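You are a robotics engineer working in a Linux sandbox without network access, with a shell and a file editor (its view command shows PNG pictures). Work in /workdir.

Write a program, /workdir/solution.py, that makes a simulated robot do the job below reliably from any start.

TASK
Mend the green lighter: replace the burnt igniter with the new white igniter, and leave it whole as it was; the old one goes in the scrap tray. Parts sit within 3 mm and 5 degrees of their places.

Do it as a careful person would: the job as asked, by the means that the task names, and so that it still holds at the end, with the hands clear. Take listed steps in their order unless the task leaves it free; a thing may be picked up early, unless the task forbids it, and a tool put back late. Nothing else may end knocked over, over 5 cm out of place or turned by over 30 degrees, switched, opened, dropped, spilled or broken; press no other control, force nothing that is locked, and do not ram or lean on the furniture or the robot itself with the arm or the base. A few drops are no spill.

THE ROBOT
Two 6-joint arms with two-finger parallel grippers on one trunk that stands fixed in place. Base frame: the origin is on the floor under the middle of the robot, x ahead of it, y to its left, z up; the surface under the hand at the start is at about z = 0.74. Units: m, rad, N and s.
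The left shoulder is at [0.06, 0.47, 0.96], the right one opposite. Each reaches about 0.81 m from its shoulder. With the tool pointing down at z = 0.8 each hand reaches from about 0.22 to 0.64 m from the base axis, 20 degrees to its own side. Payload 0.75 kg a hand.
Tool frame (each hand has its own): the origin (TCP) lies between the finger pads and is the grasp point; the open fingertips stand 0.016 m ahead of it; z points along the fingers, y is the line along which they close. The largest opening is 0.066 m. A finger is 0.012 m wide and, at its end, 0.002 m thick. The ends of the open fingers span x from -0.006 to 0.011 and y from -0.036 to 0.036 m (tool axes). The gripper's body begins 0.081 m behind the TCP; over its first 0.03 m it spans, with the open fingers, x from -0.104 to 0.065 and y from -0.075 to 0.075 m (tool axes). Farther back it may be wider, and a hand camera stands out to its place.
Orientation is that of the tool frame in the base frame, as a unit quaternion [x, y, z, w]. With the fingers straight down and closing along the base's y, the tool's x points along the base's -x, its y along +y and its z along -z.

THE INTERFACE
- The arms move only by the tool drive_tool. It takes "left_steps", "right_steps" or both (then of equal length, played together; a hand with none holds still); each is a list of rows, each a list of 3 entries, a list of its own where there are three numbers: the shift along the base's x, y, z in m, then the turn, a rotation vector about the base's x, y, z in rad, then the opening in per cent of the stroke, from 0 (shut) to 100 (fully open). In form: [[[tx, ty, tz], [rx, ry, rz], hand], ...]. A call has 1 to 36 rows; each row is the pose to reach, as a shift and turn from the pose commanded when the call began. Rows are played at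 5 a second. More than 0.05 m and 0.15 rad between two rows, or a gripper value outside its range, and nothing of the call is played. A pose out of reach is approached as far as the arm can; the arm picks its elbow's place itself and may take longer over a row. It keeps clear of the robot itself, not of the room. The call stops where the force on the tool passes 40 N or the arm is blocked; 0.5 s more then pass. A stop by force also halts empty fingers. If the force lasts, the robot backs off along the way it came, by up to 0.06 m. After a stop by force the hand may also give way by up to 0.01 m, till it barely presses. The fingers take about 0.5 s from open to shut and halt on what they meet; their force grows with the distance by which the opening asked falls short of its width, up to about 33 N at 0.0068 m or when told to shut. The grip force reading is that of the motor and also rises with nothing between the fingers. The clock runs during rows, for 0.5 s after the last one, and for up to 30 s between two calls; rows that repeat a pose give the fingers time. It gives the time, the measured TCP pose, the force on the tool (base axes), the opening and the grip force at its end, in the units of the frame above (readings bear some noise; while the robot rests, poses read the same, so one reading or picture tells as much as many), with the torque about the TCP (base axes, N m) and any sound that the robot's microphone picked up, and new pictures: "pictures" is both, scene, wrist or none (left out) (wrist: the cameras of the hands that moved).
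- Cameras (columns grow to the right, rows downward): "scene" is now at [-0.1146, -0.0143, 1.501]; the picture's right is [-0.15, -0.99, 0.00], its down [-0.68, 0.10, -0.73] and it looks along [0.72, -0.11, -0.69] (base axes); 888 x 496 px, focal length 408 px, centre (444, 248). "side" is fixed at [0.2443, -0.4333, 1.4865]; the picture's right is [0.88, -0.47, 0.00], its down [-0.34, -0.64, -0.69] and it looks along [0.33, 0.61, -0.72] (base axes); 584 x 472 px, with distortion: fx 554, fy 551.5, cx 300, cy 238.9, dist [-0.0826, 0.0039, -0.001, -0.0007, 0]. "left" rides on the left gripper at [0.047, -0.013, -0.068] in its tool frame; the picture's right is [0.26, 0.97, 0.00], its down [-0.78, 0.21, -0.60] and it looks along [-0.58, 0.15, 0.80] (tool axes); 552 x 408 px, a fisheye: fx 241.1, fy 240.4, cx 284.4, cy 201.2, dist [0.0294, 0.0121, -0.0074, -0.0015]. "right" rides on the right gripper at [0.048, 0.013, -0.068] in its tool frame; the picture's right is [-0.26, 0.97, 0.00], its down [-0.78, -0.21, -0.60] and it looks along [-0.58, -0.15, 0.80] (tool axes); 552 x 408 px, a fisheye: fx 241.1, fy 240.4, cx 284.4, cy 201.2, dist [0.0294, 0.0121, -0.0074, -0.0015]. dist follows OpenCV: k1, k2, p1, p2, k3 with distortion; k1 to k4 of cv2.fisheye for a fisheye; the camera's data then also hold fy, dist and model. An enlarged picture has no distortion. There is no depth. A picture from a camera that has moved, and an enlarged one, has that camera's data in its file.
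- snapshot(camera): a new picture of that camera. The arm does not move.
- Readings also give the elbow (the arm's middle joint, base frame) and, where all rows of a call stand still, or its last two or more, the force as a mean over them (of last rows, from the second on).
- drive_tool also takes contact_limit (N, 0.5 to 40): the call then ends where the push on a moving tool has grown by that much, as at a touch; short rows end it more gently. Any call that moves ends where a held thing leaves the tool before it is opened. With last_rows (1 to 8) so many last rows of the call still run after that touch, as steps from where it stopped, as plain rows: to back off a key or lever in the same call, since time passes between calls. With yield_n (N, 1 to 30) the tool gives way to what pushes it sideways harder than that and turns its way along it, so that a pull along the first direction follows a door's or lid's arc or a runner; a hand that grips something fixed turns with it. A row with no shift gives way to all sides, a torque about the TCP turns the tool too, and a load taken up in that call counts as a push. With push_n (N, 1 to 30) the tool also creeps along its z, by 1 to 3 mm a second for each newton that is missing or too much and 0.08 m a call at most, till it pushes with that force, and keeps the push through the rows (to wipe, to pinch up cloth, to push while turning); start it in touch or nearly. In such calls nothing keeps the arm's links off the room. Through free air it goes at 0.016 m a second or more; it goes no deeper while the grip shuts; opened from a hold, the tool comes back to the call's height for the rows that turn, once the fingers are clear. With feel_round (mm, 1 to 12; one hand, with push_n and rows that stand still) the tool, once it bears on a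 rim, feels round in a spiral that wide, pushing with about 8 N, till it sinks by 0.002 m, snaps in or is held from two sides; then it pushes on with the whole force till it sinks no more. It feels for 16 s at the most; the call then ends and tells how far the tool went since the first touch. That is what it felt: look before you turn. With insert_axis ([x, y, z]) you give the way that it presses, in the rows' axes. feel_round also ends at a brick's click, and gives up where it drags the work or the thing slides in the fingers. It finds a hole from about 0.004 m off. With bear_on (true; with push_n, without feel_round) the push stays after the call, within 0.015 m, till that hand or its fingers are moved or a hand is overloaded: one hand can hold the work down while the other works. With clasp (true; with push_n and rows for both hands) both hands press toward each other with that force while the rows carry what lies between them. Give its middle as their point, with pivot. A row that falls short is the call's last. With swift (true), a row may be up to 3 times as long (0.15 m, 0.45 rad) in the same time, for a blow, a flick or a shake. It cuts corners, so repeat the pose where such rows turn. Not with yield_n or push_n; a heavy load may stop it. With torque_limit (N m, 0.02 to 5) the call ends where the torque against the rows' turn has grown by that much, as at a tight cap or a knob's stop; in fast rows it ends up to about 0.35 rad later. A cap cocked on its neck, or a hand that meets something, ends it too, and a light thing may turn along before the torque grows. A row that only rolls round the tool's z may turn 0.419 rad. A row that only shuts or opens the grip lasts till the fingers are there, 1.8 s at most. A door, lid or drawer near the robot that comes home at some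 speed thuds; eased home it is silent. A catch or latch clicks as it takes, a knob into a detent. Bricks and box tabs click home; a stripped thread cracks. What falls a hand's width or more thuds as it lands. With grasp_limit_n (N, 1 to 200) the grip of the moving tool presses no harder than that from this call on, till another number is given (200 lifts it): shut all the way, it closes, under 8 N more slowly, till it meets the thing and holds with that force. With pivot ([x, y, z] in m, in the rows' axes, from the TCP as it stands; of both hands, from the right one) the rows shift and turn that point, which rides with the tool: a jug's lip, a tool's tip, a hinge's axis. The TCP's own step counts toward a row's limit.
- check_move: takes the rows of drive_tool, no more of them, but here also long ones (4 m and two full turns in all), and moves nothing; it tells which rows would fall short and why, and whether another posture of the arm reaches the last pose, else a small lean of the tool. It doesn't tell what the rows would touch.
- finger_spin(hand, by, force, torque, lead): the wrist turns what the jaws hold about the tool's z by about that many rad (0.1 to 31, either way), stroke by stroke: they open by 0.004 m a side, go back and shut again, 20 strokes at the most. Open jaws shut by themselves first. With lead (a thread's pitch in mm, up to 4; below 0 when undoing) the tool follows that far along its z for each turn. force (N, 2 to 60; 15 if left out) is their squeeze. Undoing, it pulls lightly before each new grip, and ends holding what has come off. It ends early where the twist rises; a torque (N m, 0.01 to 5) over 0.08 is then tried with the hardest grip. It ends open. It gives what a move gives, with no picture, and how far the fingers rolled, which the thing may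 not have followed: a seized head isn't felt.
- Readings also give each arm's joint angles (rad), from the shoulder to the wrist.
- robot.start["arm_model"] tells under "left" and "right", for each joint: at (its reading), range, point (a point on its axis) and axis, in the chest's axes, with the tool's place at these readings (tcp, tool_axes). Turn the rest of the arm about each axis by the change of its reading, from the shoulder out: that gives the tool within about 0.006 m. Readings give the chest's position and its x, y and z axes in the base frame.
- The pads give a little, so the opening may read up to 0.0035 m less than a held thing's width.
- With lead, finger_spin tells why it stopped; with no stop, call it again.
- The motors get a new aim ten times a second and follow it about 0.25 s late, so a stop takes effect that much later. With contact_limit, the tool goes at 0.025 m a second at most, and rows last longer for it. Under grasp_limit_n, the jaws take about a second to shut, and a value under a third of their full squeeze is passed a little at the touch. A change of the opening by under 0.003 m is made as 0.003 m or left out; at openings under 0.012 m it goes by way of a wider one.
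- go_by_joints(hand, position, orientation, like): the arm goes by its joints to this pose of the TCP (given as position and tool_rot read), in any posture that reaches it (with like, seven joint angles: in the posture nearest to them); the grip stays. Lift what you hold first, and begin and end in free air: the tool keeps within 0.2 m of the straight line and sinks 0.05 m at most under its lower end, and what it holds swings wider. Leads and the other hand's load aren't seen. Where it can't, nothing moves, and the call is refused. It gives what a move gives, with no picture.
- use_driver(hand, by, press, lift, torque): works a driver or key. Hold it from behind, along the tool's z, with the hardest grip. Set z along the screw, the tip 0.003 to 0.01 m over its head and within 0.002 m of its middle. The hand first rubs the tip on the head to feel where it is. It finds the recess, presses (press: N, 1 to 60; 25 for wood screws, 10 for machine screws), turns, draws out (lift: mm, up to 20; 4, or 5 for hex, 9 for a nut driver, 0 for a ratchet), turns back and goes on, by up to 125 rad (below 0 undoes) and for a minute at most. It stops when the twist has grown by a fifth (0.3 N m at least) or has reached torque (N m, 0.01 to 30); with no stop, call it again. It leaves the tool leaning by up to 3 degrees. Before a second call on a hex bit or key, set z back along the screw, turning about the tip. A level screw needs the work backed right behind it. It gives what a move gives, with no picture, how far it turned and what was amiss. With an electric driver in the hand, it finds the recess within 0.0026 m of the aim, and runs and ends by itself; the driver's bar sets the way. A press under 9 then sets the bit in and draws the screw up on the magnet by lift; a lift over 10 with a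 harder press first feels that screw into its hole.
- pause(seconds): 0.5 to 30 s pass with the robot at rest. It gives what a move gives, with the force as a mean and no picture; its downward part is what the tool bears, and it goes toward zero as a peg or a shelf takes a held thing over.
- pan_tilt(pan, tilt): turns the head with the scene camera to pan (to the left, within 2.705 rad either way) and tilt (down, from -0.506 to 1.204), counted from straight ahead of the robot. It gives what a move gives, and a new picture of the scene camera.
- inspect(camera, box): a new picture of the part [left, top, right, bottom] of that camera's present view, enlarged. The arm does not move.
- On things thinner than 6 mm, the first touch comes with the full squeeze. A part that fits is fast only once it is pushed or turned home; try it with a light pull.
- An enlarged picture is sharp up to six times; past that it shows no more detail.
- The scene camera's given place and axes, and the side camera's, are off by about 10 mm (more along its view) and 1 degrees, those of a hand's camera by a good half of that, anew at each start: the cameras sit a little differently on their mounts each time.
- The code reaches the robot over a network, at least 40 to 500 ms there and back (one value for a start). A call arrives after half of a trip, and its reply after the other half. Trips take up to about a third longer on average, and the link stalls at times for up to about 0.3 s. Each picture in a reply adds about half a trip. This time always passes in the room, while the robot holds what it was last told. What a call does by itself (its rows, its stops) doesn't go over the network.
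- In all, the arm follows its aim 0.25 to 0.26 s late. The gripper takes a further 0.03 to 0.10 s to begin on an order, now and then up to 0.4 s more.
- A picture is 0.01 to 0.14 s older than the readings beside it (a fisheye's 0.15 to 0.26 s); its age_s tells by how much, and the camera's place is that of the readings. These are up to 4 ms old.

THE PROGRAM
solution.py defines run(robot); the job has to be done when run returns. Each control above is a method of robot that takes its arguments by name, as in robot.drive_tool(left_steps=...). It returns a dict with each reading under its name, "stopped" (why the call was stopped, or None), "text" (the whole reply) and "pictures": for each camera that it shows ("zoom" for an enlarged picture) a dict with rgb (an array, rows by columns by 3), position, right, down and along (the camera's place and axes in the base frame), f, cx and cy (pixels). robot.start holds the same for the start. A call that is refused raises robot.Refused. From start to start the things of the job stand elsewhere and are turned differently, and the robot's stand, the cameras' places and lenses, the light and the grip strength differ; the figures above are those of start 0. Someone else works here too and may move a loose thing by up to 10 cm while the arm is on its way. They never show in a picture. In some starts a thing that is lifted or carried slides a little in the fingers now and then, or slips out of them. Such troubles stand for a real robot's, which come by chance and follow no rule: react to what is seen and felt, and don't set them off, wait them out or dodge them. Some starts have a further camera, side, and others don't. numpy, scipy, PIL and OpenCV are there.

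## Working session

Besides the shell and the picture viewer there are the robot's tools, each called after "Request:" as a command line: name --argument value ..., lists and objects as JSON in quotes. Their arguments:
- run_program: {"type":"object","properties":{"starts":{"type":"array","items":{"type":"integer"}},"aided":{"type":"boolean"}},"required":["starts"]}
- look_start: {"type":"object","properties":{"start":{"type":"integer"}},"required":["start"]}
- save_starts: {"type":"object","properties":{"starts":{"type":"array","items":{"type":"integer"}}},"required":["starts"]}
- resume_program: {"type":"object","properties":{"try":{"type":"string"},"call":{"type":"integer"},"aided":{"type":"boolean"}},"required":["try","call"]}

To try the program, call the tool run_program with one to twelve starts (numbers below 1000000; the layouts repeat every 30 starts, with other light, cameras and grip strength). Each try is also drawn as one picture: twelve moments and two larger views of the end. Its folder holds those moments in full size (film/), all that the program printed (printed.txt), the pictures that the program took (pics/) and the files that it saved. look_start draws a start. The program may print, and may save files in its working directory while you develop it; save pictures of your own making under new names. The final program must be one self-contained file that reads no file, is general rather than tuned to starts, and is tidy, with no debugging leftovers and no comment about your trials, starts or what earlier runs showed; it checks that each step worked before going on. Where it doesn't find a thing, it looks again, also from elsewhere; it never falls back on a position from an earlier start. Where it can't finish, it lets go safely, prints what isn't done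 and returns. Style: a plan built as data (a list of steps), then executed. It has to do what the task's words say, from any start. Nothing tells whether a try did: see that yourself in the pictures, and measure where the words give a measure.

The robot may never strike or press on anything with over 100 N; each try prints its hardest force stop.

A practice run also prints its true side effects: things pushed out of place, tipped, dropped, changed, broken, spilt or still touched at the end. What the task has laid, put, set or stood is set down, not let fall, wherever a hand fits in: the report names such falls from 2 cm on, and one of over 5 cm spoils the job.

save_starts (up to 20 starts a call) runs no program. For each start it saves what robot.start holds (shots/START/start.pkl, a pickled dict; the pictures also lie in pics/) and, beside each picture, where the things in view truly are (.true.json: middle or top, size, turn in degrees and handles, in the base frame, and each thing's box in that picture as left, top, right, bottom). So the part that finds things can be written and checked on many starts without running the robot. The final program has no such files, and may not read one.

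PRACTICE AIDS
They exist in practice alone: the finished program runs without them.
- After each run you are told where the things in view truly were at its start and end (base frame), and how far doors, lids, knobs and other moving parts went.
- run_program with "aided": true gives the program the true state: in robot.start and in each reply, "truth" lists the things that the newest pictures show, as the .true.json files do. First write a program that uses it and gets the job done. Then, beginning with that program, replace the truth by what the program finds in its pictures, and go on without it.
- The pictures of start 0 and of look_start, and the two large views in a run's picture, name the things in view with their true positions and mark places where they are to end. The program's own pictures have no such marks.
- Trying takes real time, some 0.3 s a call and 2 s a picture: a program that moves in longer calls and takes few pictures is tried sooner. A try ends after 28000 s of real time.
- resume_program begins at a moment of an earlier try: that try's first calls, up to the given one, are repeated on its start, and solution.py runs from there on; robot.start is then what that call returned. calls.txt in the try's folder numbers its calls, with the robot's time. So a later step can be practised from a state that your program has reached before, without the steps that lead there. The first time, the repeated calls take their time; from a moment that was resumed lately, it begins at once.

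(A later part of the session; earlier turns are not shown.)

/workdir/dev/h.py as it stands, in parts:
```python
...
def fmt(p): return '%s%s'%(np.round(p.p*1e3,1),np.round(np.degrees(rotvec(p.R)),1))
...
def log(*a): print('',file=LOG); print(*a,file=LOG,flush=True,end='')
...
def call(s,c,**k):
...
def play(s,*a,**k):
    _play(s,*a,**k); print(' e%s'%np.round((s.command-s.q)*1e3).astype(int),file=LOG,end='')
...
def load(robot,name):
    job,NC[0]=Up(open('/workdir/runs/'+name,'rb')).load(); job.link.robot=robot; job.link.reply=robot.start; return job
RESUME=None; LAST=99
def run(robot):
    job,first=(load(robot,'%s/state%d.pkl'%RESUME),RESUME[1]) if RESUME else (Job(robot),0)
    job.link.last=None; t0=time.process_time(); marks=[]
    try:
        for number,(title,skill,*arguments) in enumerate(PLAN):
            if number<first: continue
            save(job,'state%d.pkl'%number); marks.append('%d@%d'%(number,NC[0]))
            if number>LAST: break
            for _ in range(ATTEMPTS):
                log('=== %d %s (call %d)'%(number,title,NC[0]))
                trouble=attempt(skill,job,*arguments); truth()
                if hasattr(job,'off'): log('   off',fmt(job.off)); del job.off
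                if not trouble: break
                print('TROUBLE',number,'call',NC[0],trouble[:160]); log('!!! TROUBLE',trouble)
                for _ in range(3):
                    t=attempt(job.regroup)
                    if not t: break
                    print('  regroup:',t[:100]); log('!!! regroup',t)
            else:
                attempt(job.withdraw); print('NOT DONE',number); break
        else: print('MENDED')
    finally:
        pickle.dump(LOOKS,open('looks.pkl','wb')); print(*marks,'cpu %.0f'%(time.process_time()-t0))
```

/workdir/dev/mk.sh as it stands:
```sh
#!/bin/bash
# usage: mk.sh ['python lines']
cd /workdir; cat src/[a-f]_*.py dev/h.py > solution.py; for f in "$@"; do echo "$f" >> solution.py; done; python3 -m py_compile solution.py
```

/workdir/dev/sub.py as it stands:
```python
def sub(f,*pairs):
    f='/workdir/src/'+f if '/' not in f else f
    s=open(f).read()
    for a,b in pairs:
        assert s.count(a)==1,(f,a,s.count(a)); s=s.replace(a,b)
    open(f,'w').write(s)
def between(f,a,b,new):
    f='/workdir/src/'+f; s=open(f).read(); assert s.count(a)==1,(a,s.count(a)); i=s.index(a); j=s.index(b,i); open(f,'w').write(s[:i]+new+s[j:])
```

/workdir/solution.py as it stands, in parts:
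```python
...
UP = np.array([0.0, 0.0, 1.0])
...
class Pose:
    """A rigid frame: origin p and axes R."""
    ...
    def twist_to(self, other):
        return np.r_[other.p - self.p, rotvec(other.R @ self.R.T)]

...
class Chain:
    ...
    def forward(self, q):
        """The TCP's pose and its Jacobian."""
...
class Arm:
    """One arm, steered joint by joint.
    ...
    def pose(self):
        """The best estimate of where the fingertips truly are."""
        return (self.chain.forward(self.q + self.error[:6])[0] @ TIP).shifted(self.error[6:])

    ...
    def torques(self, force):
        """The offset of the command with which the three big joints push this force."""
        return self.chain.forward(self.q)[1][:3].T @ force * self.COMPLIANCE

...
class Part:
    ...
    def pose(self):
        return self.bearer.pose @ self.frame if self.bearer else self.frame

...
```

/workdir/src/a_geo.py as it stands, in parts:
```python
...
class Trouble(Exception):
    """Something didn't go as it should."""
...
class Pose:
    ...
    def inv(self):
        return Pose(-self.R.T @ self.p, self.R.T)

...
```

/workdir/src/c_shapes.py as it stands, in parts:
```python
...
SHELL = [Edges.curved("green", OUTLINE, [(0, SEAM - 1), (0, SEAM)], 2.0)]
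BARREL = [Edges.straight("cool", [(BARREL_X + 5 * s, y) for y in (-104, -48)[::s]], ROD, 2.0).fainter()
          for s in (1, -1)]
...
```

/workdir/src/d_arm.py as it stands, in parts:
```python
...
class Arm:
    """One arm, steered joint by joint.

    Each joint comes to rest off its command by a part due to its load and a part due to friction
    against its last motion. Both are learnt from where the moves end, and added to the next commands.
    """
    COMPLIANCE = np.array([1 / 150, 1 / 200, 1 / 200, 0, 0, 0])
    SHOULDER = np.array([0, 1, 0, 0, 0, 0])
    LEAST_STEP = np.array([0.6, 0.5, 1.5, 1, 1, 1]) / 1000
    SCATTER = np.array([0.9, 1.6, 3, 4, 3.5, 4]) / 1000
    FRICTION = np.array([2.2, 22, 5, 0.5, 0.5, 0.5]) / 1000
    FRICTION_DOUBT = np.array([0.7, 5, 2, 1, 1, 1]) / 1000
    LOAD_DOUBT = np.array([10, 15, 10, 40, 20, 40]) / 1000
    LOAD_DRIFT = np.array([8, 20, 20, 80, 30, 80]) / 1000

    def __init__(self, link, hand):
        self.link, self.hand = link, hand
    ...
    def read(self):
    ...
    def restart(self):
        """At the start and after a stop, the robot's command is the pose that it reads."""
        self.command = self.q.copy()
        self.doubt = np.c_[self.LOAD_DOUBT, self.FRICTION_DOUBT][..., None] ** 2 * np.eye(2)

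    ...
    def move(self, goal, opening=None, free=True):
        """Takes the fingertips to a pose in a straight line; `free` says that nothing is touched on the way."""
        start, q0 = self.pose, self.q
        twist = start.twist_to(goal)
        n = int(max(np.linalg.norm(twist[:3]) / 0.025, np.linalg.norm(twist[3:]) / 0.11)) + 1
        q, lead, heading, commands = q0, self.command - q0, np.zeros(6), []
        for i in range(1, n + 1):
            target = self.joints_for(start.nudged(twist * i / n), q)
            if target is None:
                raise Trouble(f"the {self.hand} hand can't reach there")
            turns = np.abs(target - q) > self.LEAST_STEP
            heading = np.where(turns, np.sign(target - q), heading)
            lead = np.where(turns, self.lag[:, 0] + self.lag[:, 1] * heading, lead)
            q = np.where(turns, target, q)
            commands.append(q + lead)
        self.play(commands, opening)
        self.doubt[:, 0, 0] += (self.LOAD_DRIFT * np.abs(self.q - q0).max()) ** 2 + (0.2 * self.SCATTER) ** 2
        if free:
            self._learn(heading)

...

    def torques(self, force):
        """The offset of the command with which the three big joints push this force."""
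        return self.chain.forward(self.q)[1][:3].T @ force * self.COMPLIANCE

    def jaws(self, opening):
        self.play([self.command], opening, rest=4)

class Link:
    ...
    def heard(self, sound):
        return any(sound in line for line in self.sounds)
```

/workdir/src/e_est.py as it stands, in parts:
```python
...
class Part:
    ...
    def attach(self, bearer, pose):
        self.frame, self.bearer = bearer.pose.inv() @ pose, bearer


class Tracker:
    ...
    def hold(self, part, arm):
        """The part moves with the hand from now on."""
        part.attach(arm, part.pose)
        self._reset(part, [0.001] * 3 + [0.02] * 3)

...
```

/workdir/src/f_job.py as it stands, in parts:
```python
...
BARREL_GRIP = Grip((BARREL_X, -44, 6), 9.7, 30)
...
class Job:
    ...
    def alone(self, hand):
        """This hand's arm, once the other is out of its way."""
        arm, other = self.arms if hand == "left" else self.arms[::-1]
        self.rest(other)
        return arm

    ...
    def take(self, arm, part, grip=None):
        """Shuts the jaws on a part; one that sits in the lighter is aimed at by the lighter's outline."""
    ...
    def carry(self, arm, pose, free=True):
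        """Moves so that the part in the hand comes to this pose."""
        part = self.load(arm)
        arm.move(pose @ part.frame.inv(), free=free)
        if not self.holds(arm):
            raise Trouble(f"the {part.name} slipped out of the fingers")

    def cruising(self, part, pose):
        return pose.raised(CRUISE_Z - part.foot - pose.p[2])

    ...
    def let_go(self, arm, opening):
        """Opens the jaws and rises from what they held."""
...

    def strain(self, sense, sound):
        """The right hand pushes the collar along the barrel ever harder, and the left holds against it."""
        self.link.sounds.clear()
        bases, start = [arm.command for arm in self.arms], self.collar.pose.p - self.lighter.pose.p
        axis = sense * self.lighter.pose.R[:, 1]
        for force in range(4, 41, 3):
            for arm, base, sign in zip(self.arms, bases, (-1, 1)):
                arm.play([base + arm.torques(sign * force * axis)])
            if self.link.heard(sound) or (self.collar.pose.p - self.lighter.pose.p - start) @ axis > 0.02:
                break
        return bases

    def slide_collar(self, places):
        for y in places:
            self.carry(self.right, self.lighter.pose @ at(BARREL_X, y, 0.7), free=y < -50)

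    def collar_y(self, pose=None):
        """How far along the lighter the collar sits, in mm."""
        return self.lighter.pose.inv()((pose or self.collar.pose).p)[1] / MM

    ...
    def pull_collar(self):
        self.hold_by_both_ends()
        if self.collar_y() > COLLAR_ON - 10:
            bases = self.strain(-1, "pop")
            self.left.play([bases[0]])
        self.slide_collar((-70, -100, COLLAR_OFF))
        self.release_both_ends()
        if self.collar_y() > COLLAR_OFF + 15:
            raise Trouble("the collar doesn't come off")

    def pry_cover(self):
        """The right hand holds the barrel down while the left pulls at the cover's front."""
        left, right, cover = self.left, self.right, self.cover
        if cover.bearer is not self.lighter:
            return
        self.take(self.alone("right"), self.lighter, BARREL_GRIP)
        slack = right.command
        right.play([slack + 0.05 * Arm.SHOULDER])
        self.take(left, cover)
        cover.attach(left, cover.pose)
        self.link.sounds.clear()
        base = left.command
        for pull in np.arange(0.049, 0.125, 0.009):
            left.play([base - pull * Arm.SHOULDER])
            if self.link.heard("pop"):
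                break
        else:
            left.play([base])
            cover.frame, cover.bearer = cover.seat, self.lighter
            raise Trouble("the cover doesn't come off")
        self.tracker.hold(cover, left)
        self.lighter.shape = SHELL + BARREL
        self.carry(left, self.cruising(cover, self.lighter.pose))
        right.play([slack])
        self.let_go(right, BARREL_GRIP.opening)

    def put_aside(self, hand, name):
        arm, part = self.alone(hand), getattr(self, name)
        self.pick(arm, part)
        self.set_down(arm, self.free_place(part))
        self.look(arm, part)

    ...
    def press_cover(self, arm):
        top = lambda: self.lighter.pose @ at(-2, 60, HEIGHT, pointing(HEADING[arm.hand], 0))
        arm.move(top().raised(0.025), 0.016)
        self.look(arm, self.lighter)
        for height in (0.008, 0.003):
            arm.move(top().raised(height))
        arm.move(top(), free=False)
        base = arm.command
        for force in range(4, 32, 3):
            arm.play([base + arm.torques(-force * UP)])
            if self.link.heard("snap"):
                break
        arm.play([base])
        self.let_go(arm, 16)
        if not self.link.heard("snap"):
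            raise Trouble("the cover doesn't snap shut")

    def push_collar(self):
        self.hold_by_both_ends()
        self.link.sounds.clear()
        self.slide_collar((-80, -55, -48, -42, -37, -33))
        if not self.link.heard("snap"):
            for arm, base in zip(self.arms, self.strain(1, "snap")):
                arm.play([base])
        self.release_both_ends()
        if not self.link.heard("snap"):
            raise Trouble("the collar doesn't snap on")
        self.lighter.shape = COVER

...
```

Request:
resume_program --try "045_start3" --call 166 --aided true

```text
start 3: the program ran to its end; ended at 257 s after 7 calls; force stops 0; side effects: gl shell was pushed out of place; gl shell is still touched; gl cover is still touched; picture: runs/049_start3/film.png
truly, at the start (base frame, m): white igniter middle [0.485, 0.285, 0.757], turned -90.0 degrees; red trigger middle [0.574, 0.172, 0.764], turned -90.0 degrees; green case cover middle [0.572, 0.202, 0.771], turned -90.0 degrees; nose collar middle [0.565, 0.116, 0.764], turned 88.0 degrees; scrap tray top [0.485, -0.135, 0.755], turned -90.0 degrees; scrap tray middle [0.485, -0.135, 0.762], turned -90.0 degrees; gas lighter board middle [0.555, 0.12, 0.745], turned -90.0 degrees; green lighter middle [0.572, 0.146, 0.76], turned -90.0 degrees
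truly, at the end (base frame, m): white igniter middle [0.485, 0.285, 0.757], turned -90.0 degrees; red trigger middle [0.371, -0.016, 0.755], turned -92.0 degrees; green case cover middle [0.369, 0.014, 0.762], turned -92.0 degrees; nose collar middle [0.355, -0.163, 0.752], turned 92.0 degrees; scrap tray top [0.485, -0.135, 0.755], turned -90.0 degrees; green lighter middle [0.367, -0.041, 0.75], turned -92.0 degrees; scrap tray middle [0.485, -0.135, 0.762], turned -90.0 degrees; gas lighter board middle [0.555, 0.12, 0.745], turned -90.0 degrees
start L [370.9 -19.6 761.1][0.0 0.0 0.0] [-6.8 7.2 3.0] [-0.31, -0.13, 0.03] [-6.0 18.0 -10.0 20.0 3.0 -14.0] d [1.0 0.0 -6.0] R [359.7 -82.8 745.8] [-2.6 -4.3 23.1] 0.0494 []
pre L [370.8 -19.6 761.0][0.1 -0.1 -0.2] [10.1 -15.1 -21.3] [0.03, 0.05, -0.01] [-6.0 -82.0 -10.0 22.0 3.0 -12.0] d [11.0 -13.0 51.0] R [359.8 -82.8 745.8] [-3.1 -5.3 24.4] 0.0494 []
-0.05 L [371.3 -19.8 761.2][-2.2 0.0 -0.2] [13.5 -17.8 -17.2] [0.37, 0.29, -0.2] [-6.0 -87.0 2.0 35.0 -11.0 -22.0] d [11.0 -13.0 51.0] R [360.0 -82.8 745.8] [-1.7 -3.7 23.7] 0.0494 []
-0.1 L [371.6 -19.9 761.5][-5.0 0.1 -0.2] [14.1 -16.0 -18.9] [0.27, 0.25, -0.34] [-5.0 -87.0 3.0 33.0 -12.0 -19.0] d [11.0 -13.0 51.0] R [360.2 -82.8 745.8] [-2.1 -5.3 22.5] 0.0494 []
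-0.15 L [371.7 -20.1 761.9][-8.0 -0.4 -0.1] [14.0 -16.6 -18.7] [0.23, 0.38, -0.41] [-6.0 -84.0 -5.0 31.0 0.0 -12.0] d [12.0 -12.0 51.0] R [360.0 -82.8 745.4] [-2.0 -4.4 23.9] 0.0494 []
-0.2 L [371.9 -20.5 762.5][-10.4 -0.5 -0.1] [13.4 -14.7 -20.6] [0.23, 0.27, -0.47] [-7.0 -84.0 -0.0 42.0 -2.0 -21.0] d [12.0 -12.0 51.0] R [360.1 -82.8 745.3] [-1.8 -4.5 23.9] 0.0494 []
-0.25 L [372.2 -20.7 762.8][-13.3 -0.6 0.1] [12.3 -14.4 -20.2] [0.18, 0.35, -0.57] [-7.0 -84.0 -1.0 36.0 1.0 -14.0] d [12.0 -11.0 51.0] R [360.4 -82.8 745.3] [-2.3 -3.5 23.3] 0.0494 []
-0.3 L [372.4 -20.5 763.4][-15.8 -0.6 0.2] [12.0 -13.4 -24.0] [0.19, 0.24, -0.51] [-6.0 -83.0 1.0 44.0 0.0 -20.0] d [12.0 -11.0 50.0] R [360.4 -82.8 745.4] [-2.5 -4.3 23.7] 0.0494 []
```

```bash
cd /workdir && python3 - <<'E'
exec(open('dev/sub.py').read())
sub('dev/h.py',("    job.link.last=None; t0=","    PATCH(job); job.link.last=None; t0="),("RESUME=None; LAST=99","RESUME=None; LAST=99; PATCH=lambda job:None"))
E
bash dev/mk.sh 'ATTEMPTS=1' "RESUME=('045_start3',3)" 'LAST=3' "def PATCH(j): j.cover.grip=Grip((1.8,22,19.5),50,66)"
```

```text
(no output)
```

Request:
resume_program --try "045_start3" --call 132 --aided true

```text
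start 3: the program ran to its end; ended at 263 s after 40 calls; force stops 0; side effects: gl shell was pushed out of place; picture: runs/050_start3/film.png
truly, at the start (base frame, m): white igniter middle [0.485, 0.285, 0.757], turned -90.0 degrees; red trigger middle [0.574, 0.172, 0.764], turned -90.0 degrees; green case cover middle [0.572, 0.202, 0.771], turned -90.0 degrees; nose collar middle [0.565, 0.116, 0.764], turned 88.0 degrees; scrap tray top [0.485, -0.135, 0.755], turned -90.0 degrees; scrap tray middle [0.485, -0.135, 0.762], turned -90.0 degrees; gas lighter board middle [0.555, 0.12, 0.745], turned -90.0 degrees; green lighter middle [0.572, 0.146, 0.76], turned -90.0 degrees
truly, at the end (base frame, m): white igniter middle [0.485, 0.285, 0.757], turned -90.0 degrees; red trigger middle [0.37, -0.018, 0.753], turned -91.0 degrees; green case cover middle [0.368, 0.012, 0.76], turned -92.0 degrees; nose collar middle [0.354, -0.161, 0.752], turned -2.0 degrees; scrap tray top [0.485, -0.135, 0.755], turned -90.0 degrees; scrap tray middle [0.485, -0.135, 0.762], turned -90.0 degrees; green lighter middle [0.367, -0.044, 0.749], turned -92.0 degrees; gas lighter board middle [0.555, 0.12, 0.745], turned -90.0 degrees
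TROUBLE 3 call 164 the cover doesn't come off
NOT DONE 3
3@132 cpu 2
```

```bash
cd /workdir && r=$(ls -d runs/*/ | tail -1); grep -v 'fit\[' $r/log.txt | cut -c1-200 | sed -n '12,40p'
```

```text
  #145 t218 R n2 tip[357.4 -86.7 744.2] F[-10 -11 26] w9.7  e[1 48 -7 -3 4 3]
  #146 t222 L n16 tip[363.3 -12.9 788.6] F[-8 11 2] w65.6  e[1 22 -15 15 5 -10] miss [-3.7 7.8 -21.0 1.8 0.2 -0.3] 
  #148 t224 L n2 tip[370.7 -19.5 784.5] F[-8 8 3] w65.6  e[-2 19 -10 23 -5 -10] miss [0.9 1.0 -1.1 0.3 -0.0 -0.2] 
  #150 t226 L n2 tip[369.4 -19.8 772.2] F[3 -3 3] w65.6  e[2 21 -1 19 -1 -12] miss [-0.4 0.6 -0.4 0.0 0.1 0.2] 
  #151 t227 L n2 tip[368.8 -20.4 762.7] F[-6 10 3] w65.6  e[0 20 -16 22 -1 -20] miss [-1.1 0.1 -0.9 0.1 0.1 0.3] 
  #152 t229 L n2 tip[369.2 -20.5 758.9] F[-8 9 4] w65.6  e[-5 19 -12 27 -5 -21] miss [-0.6 0.0 -0.6 0.2 0.0 -0.0] 
  #154 t232 L n5 tip[370.6 -21.5 758.9] F[-6 10 4] w49.4  e[-4 18 -10 23 0 -14]
  #155 t233 L n2 tip[370.7 -21.5 758.9] F[5 -4 -8] w49.4  e[-4 -31 -10 23 0 -11]
  #156 t234 L n2 tip[371.0 -21.5 759.0] F[-2 2 -14] w49.4  e[-4 -40 -10 24 0 -9]
  #157 t236 L n2 tip[371.1 -21.3 759.2] F[1 -2 -17] w49.4  e[-4 -48 -10 27 0 -9]
  #158 t237 L n2 tip[371.4 -20.9 759.3] F[2 -3 -19] w49.4  e[-3 -57 -10 27 -1 -9]
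  #159 t238 L n2 tip[371.6 -20.7 759.7] F[1 -2 -20] w49.4  e[-3 -66 -9 28 -3 -9]
  #160 t240 L n2 tip[371.5 -20.7 759.8] F[4 -6 -22] w49.4  e[-3 -74 -8 28 -5 -9]
  #161 t241 L n2 tip[371.6 -20.6 760.1] F[12 -15 -22] w49.4  e[-2 -83 -9 28 -5 -7]
  #162 t242 L n2 tip[371.9 -20.4 760.9] F[8 -11 -24] w49.4  e[-2 -91 -7 30 -9 -9]
  #163 t244 L n2 tip[372.0 -20.4 761.3] F[2 -5 -25] w49.4  e[-1 -100 -5 30 -12 -9]
  #164 t245 L n3 tip[372.9 -21.1 759.0] F[1 0 7] w49.4  e[-1 18 -12 21 7 -2]
   TRUTH white ign [485 285 757] y-90 t0 | red trigg [369 -17 755] y-92 t2 | green cas [368 13 762] y-92 t2 | nose coll [354 -161 752] y86 t92 | scrap tra [485 -135 762] y-90 t0 | green lig [366 -43 7
!!! TROUBLE the cover doesn't come off
  #165 t247 R n5 tip[357.1 -84.8 742.2] F[-7 -7 28] w20.3  e[-1 39 0 -12 1 4]
  #166 t249 R n3 tip[357.3 -85.8 752.3] F[7 7 -6] w21.9  e[1 -34 -1 1 10 7] miss [0.2 -1.0 -1.8 -0.0 -0.0 0.1] touch
  #167 t250 R n3 tip[356.5 -84.6 793.0] F[0 0 -5] w21.9  e[1 -32 -8 14 1 -13] miss [-0.6 0.2 0.0 -0.3 0.2 -0.0] 
  #168 t252 L n5 tip[371.4 -20.8 757.1] F[-8 8 2] w61.6  e[-1 16 -13 16 6 -4]
  #169 t254 L n2 tip[373.7 -23.3 770.0] F[4 -7 -5] w61.6  e[-1 -25 -13 13 19 -3] miss [2.3 -2.5 0.8 -0.7 -0.7 -0.1] touch
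  #170 t255 L n2 tip[372.6 -21.9 791.3] F[0 2 -6] w61.6  e[-1 -27 -17 14 17 -5] miss [1.2 -1.1 -1.7 -0.4 -0.4 -0.1] 
  #171 t260 L n17 tip[334.9 333.6 916.7] F[8 -3 0] w61.6  e[-8 3 24 -3 -14 -17] miss [4.9 -6.4 16.7 -1.5 -1.6 0.1] 
  #172 t263 R n11 tip[333.0 -298.0 906.1] F[8 4 -2] w21.9  e[-2 -18 6 0 5 -4] miss [3.0 2.0 6.1 0.9 -1.1 -0.1] 
```

```bash
cd /workdir && cat > dev/x1.py <<'E'
def run(robot):
    job=load(robot,'045_start3/state3.pkl'); l=job.link; l.last=None; L,R=job.arms
    for a,e in ((L,[-6,18,-10,20,3,-14]),(R,[2,48,-8,-2,6,-1])):
        a.read(); a.command=a.q+np.array(e)/1000; a.opening=0
    def show(t):
        r=l.reply; d=L.chain.forward(L.q)[0].twist_to(L.chain.forward(L.command)[0])
        print(t,'L',fmt(Pose(L.pose.p,L.pose.R@R0.T)),np.round(r['left_contact_force'],1),r['left_moment'],np.round((L.command-L.q)*1e3),'d',np.round(d[:3]*1e3),'R',np.round(R.pose.p*1e3,1),np.round(r['right_contact_force'],1),r['left_grip_width'],l.sounds)
    R0=L.pose.R
    l.sounds.clear(); show('start')
    base=L.command
    try:
        L.play([base-0.11*Arm.SHOULDER]); show('pre')
        for f in (20,22,24,26,28,30):
            r=l.call('drive_tool',left_steps=[[[0,0,0],[0,0,0],0]]*8,push_n=f,insert_axis=[0,0,1]); show(f)
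            print([x[:200] for x in r['text'].splitlines() if not x.startswith(('left','right','chest','head','time','truth','pict'))])
            if l.sounds: break
    except Trouble as t: print(t); show('stop')
E
cat src/[a-f]_*.py dev/h.py dev/x1.py > solution.py
```

```text
(no output)
```

Request:
resume_program --try "045_start3" --call 166 --aided true

```text
start 3: the program ran to its end; ended at 249 s after 2 calls; force stops 0; side effects: gl shell was pushed out of place; gl shell is still touched; gl cover is still touched; picture: runs/051_start3/film.png
truly, at the start (base frame, m): white igniter middle [0.485, 0.285, 0.757], turned -90.0 degrees; red trigger middle [0.574, 0.172, 0.764], turned -90.0 degrees; green case cover middle [0.572, 0.202, 0.771], turned -90.0 degrees; nose collar middle [0.565, 0.116, 0.764], turned 88.0 degrees; scrap tray top [0.485, -0.135, 0.755], turned -90.0 degrees; scrap tray middle [0.485, -0.135, 0.762], turned -90.0 degrees; gas lighter board middle [0.555, 0.12, 0.745], turned -90.0 degrees; green lighter middle [0.572, 0.146, 0.76], turned -90.0 degrees
truly, at the end (base frame, m): white igniter middle [0.485, 0.285, 0.757], turned -90.0 degrees; red trigger middle [0.368, -0.015, 0.755], turned -92.0 degrees; green case cover middle [0.366, 0.015, 0.762], turned -91.0 degrees; nose collar middle [0.354, -0.161, 0.752], turned 93.0 degrees; scrap tray top [0.485, -0.135, 0.755], turned -90.0 degrees; green lighter middle [0.365, -0.04, 0.75], turned -91.0 degrees; scrap tray middle [0.485, -0.135, 0.762], turned -90.0 degrees; gas lighter board middle [0.555, 0.12, 0.745], turned -90.0 degrees
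start L [370.9 -19.6 761.1][0.0 0.0 0.0] [-6.8 7.2 3.0] [-0.31, -0.13, 0.03] [-6.0 18.0 -10.0 20.0 3.0 -14.0] d [1.0 0.0 -6.0] R [359.7 -82.8 745.8] [-2.6 -4.3 23.1] 0.0494 []
pre L [370.8 -19.6 760.9][0.1 -0.1 -0.1] [15.8 -21.6 -19.9] [0.32, 0.23, -0.13] [-6.0 -92.0 -10.0 22.0 3.0 -14.0] d [12.0 -14.0 57.0] R [359.8 -82.8 745.8] [-2.6 -5.3 23.5] 0.0494 []
a move was stopped: stopped in row 6 (left hand): the arm was blocked; the commanded pose is now the measured one
stop L [369.5 -18.5 761.4][0.4 0.6 0.4] [3.7 -4.2 -1.3] [0.34, 0.26, -0.07] [0.0 0.0 0.0 0.0 0.0 0.0] d [0.0 0.0 0.0] R [358.7 -81.6 745.7] [2.3 0.6 1.8] 0.0494 []
```

```bash
cd /workdir && for r in 044_start0 044_start1 045_start2 045_start3 045_start4 045_start5; do echo "## $r"; sed -n '/=== 2 /,/=== 3 /p' runs/$r/log.txt | grep -v 'fit\[' | grep -B14 -m1 'pop' | grep -v miss | cut -c1-150; done
```

```text
## 044_start0
  #47 t69 L n5 tip[354.6 10.7 747.3] F[-4 5 3] w48.9  e[-7 9 -9 54 -8 -57]
  #56 t78 R n5 tip[344.7 -70.3 747.6] F[2 0 8] w23.5  e[-7 29 -12 74 2 -80]
  #58 t79 L n2 tip[354.2 9.9 747.2] F[0 -2 5] w48.9  e[-13 10 1 46 -11 -50]
  #59 t81 R n2 tip[344.6 -70.3 747.4] F[1 4 9] w23.5  e[-13 32 -9 61 4 -71]
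  #60 t82 L n2 tip[354.5 10.1 747.3] F[3 -6 8] w48.7  e[-18 13 3 42 -9 -49]
  #61 t83 R n2 tip[344.6 -70.4 747.4] F[2 7 6] w23.5  e[-19 34 -4 62 4 -75]
  #62 t84 L n2 tip[354.6 10.2 747.3] F[1 -8 8] w48.7  e[-24 15 6 39 -7 -49]
  #63 t85 R n2 tip[344.5 -70.6 747.3] F[3 11 6] w23.5  e[-24 37 -1 58 4 -73]
  #64 t86 L n2 tip[354.7 10.2 747.1] F[2 -11 8] w48.5  e[-30 18 9 38 -6 -57]
  #65 t87 R n2 tip[344.8 -72.5 746.9] F[0 8 10] w23.5 heard: pop e[-26 41 0 57 4 -84]
## 044_start1
  #61 t97 R n5 tip[352.7 -71.7 749.0] F[-6 -7 4] w23.6  e[-11 30 -13 82 -4 -93]
  #63 t99 L n2 tip[363.0 8.8 747.5] F[0 -1 4] w49.0  e[-11 5 6 44 -16 -47]
  #64 t100 R n2 tip[353.3 -71.4 748.9] F[-3 -1 7] w23.6  e[-17 32 -8 71 -2 -85]
  #65 t102 L n2 tip[363.1 9.1 747.4] F[2 -6 9] w48.8  e[-16 8 9 40 -15 -47]
  #66 t103 R n2 tip[353.4 -71.6 748.8] F[1 5 6] w23.6  e[-21 34 -4 66 -2 -80]
  #67 t104 L n2 tip[363.2 9.1 747.5] F[-4 -3 7] w48.8  e[-22 10 14 39 -15 -49]
  #68 t105 R n2 tip[353.3 -71.6 748.8] F[2 10 7] w23.6  e[-27 37 0 63 -1 -79]
  #69 t107 L n2 tip[363.4 9.2 747.4] F[-2 -7 9] w48.7  e[-26 12 16 30 -13 -45]
  #70 t108 R n2 tip[353.4 -71.7 748.8] F[1 11 7] w23.6  e[-32 40 3 61 1 -82]
  #71 t109 L n2 tip[363.6 9.4 747.3] F[2 -14 10] w48.5  e[-32 15 18 28 -9 -49]
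  #72 t111 R n2 tip[355.1 -74.0 748.6] F[0 8 11] w23.6 heard: pop e[-32 43 5 63 1 -86]
## 045_start2
  #66 t88 L n5 tip[356.6 9.5 747.1] F[-5 7 4] w49.0  e[-1 14 -5 17 -4 -8]
  #75 t98 R n5 tip[350.7 -73.7 748.0] F[1 1 7] w24.1  e[-1 7 -4 -4 4 7]
  #77 t100 L n2 tip[357.9 7.7 747.0] F[1 -4 4] w49.0  e[-8 14 4 11 -2 -6]
  #78 t101 R n2 tip[350.9 -73.8 748.0] F[0 4 8] w24.1  e[-10 10 1 -1 6 -3]
  #79 t102 L n2 tip[358.0 8.0 746.9] F[4 -9 5] w49.0  e[-13 16 8 7 -1 -4]
  #80 t103 R n2 tip[350.9 -73.8 748.0] F[3 10 8] w24.1  e[-16 13 6 0 6 -6]
  #81 t104 L n2 tip[358.1 8.2 747.0] F[0 -10 5] w48.6  e[-19 19 11 5 -1 -10]
  #82 t105 R n2 tip[350.9 -73.9 748.0] F[4 13 6] w24.1  e[-19 15 6 -18 8 7]
  #83 t106 L n2 tip[358.3 8.3 746.8] F[3 -15 6] w48.6  e[-23 21 13 -3 1 -7]
  #84 t107 R n2 tip[351.6 -75.7 747.7] F[0 11 8] w23.8 heard: pop e[-24 18 9 -6 9 -10]
## 045_start3
  #104 t158 L n5 tip[362.4 11.5 745.7] F[-4 6 3] w48.9  e[4 24 -18 14 3 -10]
  #113 t170 R n5 tip[356.5 -71.3 747.5] F[-2 -2 5] w23.5  e[-2 3 -2 6 6 -2]
  #115 t172 L n2 tip[362.9 10.2 745.9] F[-1 -2 6] w48.9  e[-5 26 -11 9 8 -6]
  #116 t174 R n2 tip[356.6 -71.3 747.5] F[4 7 6] w23.5  e[-9 6 3 0 6 0]
  #117 t175 L n2 tip[363.1 10.3 745.8] F[-1 -4 4] w48.9  e[-10 28 -6 9 8 -11]
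  #118 t176 R n2 tip[356.4 -71.3 747.4] F[4 11 8] w23.5  e[-14 9 6 -6 8 2]
  #119 t178 L n2 tip[363.2 10.2 745.8] F[-1 -7 6] w48.9  e[-15 30 -2 5 8 -10]
  #120 t179 R n2 tip[356.4 -71.4 747.5] F[3 14 7] w23.5  e[-20 12 9 -8 9 0]
  #121 t180 L n2 tip[363.7 10.6 745.7] F[-2 -7 6] w48.6 heard: pop e[-21 32 3 7 8 -14]
## 045_start4
  #80 t103 R n5 tip[352.7 -70.8 747.0] F[-3 -3 5] w23.6  e[-13 22 -8 73 -3 -80]
  #82 t104 L n2 tip[360.6 12.6 745.9] F[0 -1 8] w48.8  e[-14 6 6 55 -15 -56]
  #83 t105 R n2 tip[353.6 -71.2 746.8] F[-4 0 8] w23.6  e[-19 24 -2 67 -1 -76]
  #84 t106 L n2 tip[361.5 12.5 745.9] F[-1 -4 4] w48.6  e[-19 8 10 52 -11 -57]
  #85 t107 R n2 tip[353.5 -71.2 746.9] F[2 8 3] w23.6  e[-24 27 2 64 -1 -74]
  #86 t108 L n2 tip[361.6 12.6 745.8] F[0 -7 7] w48.4  e[-25 10 14 52 -11 -66]
  #87 t109 R n2 tip[353.6 -71.3 746.8] F[0 11 6] w23.6  e[-29 28 6 61 -1 -73]
  #88 t110 L n2 tip[361.7 12.8 745.6] F[3 -13 8] w48.4  e[-30 12 16 44 -8 -59]
  #89 t112 R n2 tip[353.8 -71.4 746.8] F[3 15 5] w23.6  e[-33 31 8 51 1 -67]
  #90 t113 L n2 tip[362.0 13.0 745.6] F[2 -16 5] w48.2  e[-34 15 18 36 -6 -56]
  #91 t114 R n2 tip[356.9 -75.3 746.3] F[1 9 8] w23.6 heard: pop e[-32 34 10 64 2 -92]
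## 045_start5
  #61 t101 R n5 tip[355.0 -70.9 748.9] F[-1 -3 8] w23.5  e[-9 29 -10 74 -3 -89]
  #63 t102 L n2 tip[363.0 9.4 746.6] F[4 -5 9] w48.8  e[-12 7 8 46 -18 -51]
  #64 t104 R n2 tip[355.0 -71.0 748.8] F[-1 2 5] w23.5  e[-16 31 -4 72 -3 -86]
  #65 t105 L n2 tip[363.0 9.4 746.7] F[0 -6 5] w48.8  e[-17 10 10 37 -16 -46]
  #66 t106 R n2 tip[355.0 -71.0 748.7] F[1 6 8] w23.5  e[-21 33 1 71 -4 -88]
  #67 t108 L n2 tip[363.1 9.8 746.6] F[-1 -10 5] w48.5  e[-24 13 13 42 -14 -58]
  #68 t109 R n2 tip[355.1 -70.8 748.7] F[2 10 5] w23.5  e[-26 35 4 61 -1 -79]
  #69 t110 L n2 tip[363.2 9.8 746.6] F[1 -12 5] w48.5  e[-30 15 17 39 -14 -58]
  #70 t111 R n2 tip[355.1 -70.8 748.7] F[2 13 8] w23.5  e[-32 38 7 57 1 -76]
  #71 t113 L n2 tip[363.7 10.1 746.6] F[3 -18 8] w48.5  e[-35 19 16 30 -7 -56]
  #72 t114 R n2 tip[355.1 -70.8 748.6] F[2 18 8] w23.5  e[-38 40 11 57 2 -78]
  #73 t115 L n2 tip[366.7 13.1 746.3] F[-1 -12 9] w48.3 heard: pop e[-34 22 18 33 -8 -58]
```

```bash
cd /workdir && cat > dev/x1.py <<'E'
def run(robot):
    job=load(robot,'045_start3/state3.pkl'); l=job.link; l.last=None; L,R=job.arms
    for a,e in ((L,[-6,18,-10,20,3,-14]),(R,[2,48,-8,-2,6,-1])):
        a.read(); a.command=a.q+np.array(e)/1000; a.opening=0
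    def show(t):
        r=l.reply; d=L.chain.forward(L.q)[0].twist_to(L.chain.forward(L.command)[0])
        tau=L.chain.forward(L.q)[1].T@np.r_[r['left_contact_force'],r['left_moment']]
        print(t,'L',np.round(L.pose.p*1e3,1),np.round(r['left_contact_force'],1),'tau',tau[:3],np.round((L.command-L.q)*1e3),'d',np.round(d[:3]*1e3),'R',np.round(R.pose.p*1e3,1),np.round(r['right_contact_force'],1),l.sounds)
    l.sounds.clear(); show('start')
    J=L.chain.forward(L.q)[1]; print('Jz',(J[2]*1000).round())
    base=L.command-0.043*Arm.SHOULDER
    try:
        for f in range(0,40,3):
            L.play([base+L.torques(f*UP)],rest=2); show(f)
            if l.sounds: break
    except Trouble as t: print(t); show('stop')
E
cat src/[a-f]_*.py dev/h.py dev/x1.py > solution.py
```

```text
(no output)
```

Request:
resume_program --try "045_start3" --call 166 --aided true

```text
start 3: the program ran to its end; ended at 252 s after 4 calls; force stops 0; side effects: gl shell was pushed out of place; gl shell is still touched; gl cover is still touched; picture: runs/052_start3/film.png
truly, at the start (base frame, m): white igniter middle [0.485, 0.285, 0.757], turned -90.0 degrees; red trigger middle [0.574, 0.172, 0.764], turned -90.0 degrees; green case cover middle [0.572, 0.202, 0.771], turned -90.0 degrees; nose collar middle [0.565, 0.116, 0.764], turned 88.0 degrees; scrap tray top [0.485, -0.135, 0.755], turned -90.0 degrees; scrap tray middle [0.485, -0.135, 0.762], turned -90.0 degrees; gas lighter board middle [0.555, 0.12, 0.745], turned -90.0 degrees; green lighter middle [0.572, 0.146, 0.76], turned -90.0 degrees
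truly, at the end (base frame, m): gas tank middle [0.367, 0.066, 0.762], turned -94.0 degrees; white igniter middle [0.485, 0.285, 0.757], turned -90.0 degrees; red trigger middle [0.37, -0.016, 0.755], turned -92.0 degrees; green case cover middle [0.376, 0.007, 0.784], turned -92.0 degrees; nose collar middle [0.355, -0.163, 0.752], turned 92.0 degrees; burnt igniter middle [0.375, 0.022, 0.758], turned -92.0 degrees; scrap tray top [0.485, -0.135, 0.755], turned -90.0 degrees; green lighter middle [0.366, -0.041, 0.75], turned -92.0 degrees; scrap tray middle [0.485, -0.135, 0.762], turned -90.0 degrees; gas lighter board middle [0.555, 0.12, 0.745], turned -90.0 degrees
start L [370.9 -19.6 761.1] [-6.8 7.2 3.0] tau [1.0 -0.2 2.2] [-6.0 18.0 -10.0 20.0 3.0 -14.0] d [1.0 0.0 -6.0] R [359.7 -82.8 745.8] [-2.6 -4.3 23.1] []
Jz [-0.0 -567.0 -306.0 44.0 -40.0 0.0]
0 L [370.9 -19.6 761.1] [3.1 -5.0 -7.7] tau [0.2 3.3 0.4] [-6.0 -25.0 -10.0 22.0 3.0 -14.0] d [6.0 -6.0 18.0] R [359.8 -82.8 745.8] [-3.4 -4.7 24.6] []
3 L [370.9 -19.5 761.1] [2.2 -4.0 -13.3] tau [0.2 6.7 2.5] [-6.0 -33.0 -14.0 22.0 3.0 -14.0] d [8.0 -8.0 25.0] R [359.8 -82.7 745.8] [-3.1 -4.1 24.3] []
6 L [371.1 -19.5 761.3] [-2.7 2.2 -15.2] tau [0.6 9.1 5.7] [-7.0 -42.0 -18.0 27.0 3.0 -16.0] d [9.0 -11.0 31.0] R [359.9 -82.6 745.9] [-1.2 -4.1 23.5] []
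9 L [378.7 -26.9 783.7] [4.5 -5.4 -2.6] tau [-0.4 0.8 -1.1] [-3.0 -22.0 -4.0 22.0 -6.0 -19.0] d [3.0 -6.0 15.0] R [360.2 -82.8 745.5] [-2.7 -3.6 20.6] ['heard: pop']
```

```bash
cd /workdir && python3 - <<'E'
exec(open('dev/sub.py').read())
sub('src/d_arm.py',
('''    SHOULDER = np.array([0, 1, 0, 0, 0, 0])
''',''),
('''        self.command = self.q.copy()
        self.doubt''','''        self.command, self.anchor = self.q.copy(), None
        self.doubt'''),
('''        self.play(commands, opening)
        self.doubt''','''        self.anchor = None
        self.play(commands, opening)
        self.doubt'''),
('''    def torques(self, force):
        """The offset of the command with which the three big joints push this force."""
        return self.chain.forward(self.q)[1][:3].T @ force * self.COMPLIANCE

    def jaws(self, opening):
''','''    def push(self, force):
        """The three big joints push this force, from the place where the pushing began."""
        self.anchor = self.q if self.anchor is None else self.anchor
        torque = self.chain.forward(self.anchor)[1][:3].T @ force
        lead = self.lag[:, 0] + self.lag[:, 1] * np.clip(torque, -1, 1) + torque * self.COMPLIANCE
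        self.play([np.where(self.COMPLIANCE > 0, self.anchor + lead, self.command)])

    def relax(self):
        if self.anchor is not None:
            self.anchor = None
            self.push(np.zeros(3))
            self.anchor = None

    def jaws(self, opening):
        self.relax()
'''))
between('src/f_job.py','    def strain(self','    def slide_collar','''    def strain(self, sense, sound):
        """The right hand pushes the collar along the barrel ever harder, and the left holds against it."""
        self.link.sounds.clear()
        start, axis = self.collar_y(), sense * self.lighter.pose.R[:, 1]
        for force in range(4, 32, 2):
            self.left.push(-force * axis)
            self.right.push(force * axis)
            if self.link.heard(sound) or sense * (self.collar_y() - start) > 20:
                break
        self.force = force
        self.left.push(np.zeros(3))

''')
sub('src/f_job.py',('''            bases = self.strain(-1, "pop")
            self.left.play([bases[0]])
''','''            self.strain(-1, "pop")
'''),
('''            for arm, base in zip(self.arms, self.strain(1, "snap")):
                arm.play([base])
''','''            self.strain(1, "snap")
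'''),
('''        base = arm.command
        for force in range(4, 32, 3):
            arm.play([base + arm.torques(-force * UP)])
            if self.link.heard("snap"):
                break
        arm.play([base])
''','''        for force in range(4, 26, 2):
            arm.push(-force * UP)
            if self.link.heard("snap"):
                break
        self.force = force
'''))
between('src/f_job.py','    def pry_cover(self','    def put_aside','''    def pry_cover(self):
        """The right hand holds the barrel down while the left pulls straight up at the cover's front."""
        left, right, cover = self.left, self.right, self.cover
        if cover.bearer is not self.lighter:
            return
        self.take(self.alone("right"), self.lighter, BARREL_GRIP)
        right.push(-10 * UP)
        self.take(left, cover)
        self.link.sounds.clear()
        in_hand, start = left.pose.inv() @ cover.pose, left.pose.p[2] - right.pose.p[2]
        loose = lambda: self.link.heard("pop") or left.pose.p[2] - right.pose.p[2] > start + 0.014
        for force in range(4, 22, 2):
            right.push(-min(8 + 1.4 * force, 26) * UP)
            left.push(force * UP)
            if loose():
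                break
        else:
            left.relax()
        self.force = force
        if not loose():
            raise Trouble("the cover doesn't come off")
        cover.attach(left, left.pose @ in_hand)
        self.tracker.hold(cover, left)
        self.lighter.shape = SHELL + BARREL
        self.carry(left, self.cruising(cover, self.lighter.pose))
        self.let_go(right, BARREL_GRIP.opening)

''')
sub('dev/h.py',("                if not trouble: break\n","                if hasattr(job,'force'): log('   force',job.force); marks.append('f%d'%job.force); del job.force\n                if not trouble: break\n"))
E
bash dev/mk.sh 'ATTEMPTS=4' 'LAST=3'
```

```text
Traceback (most recent call last):
  File "<stdin>", line 33, in <module>
  File "<string>", line 8, in between
FileNotFoundError: [Errno 2] No such file or directory: '/workdir/src/src/f_job.py'
```

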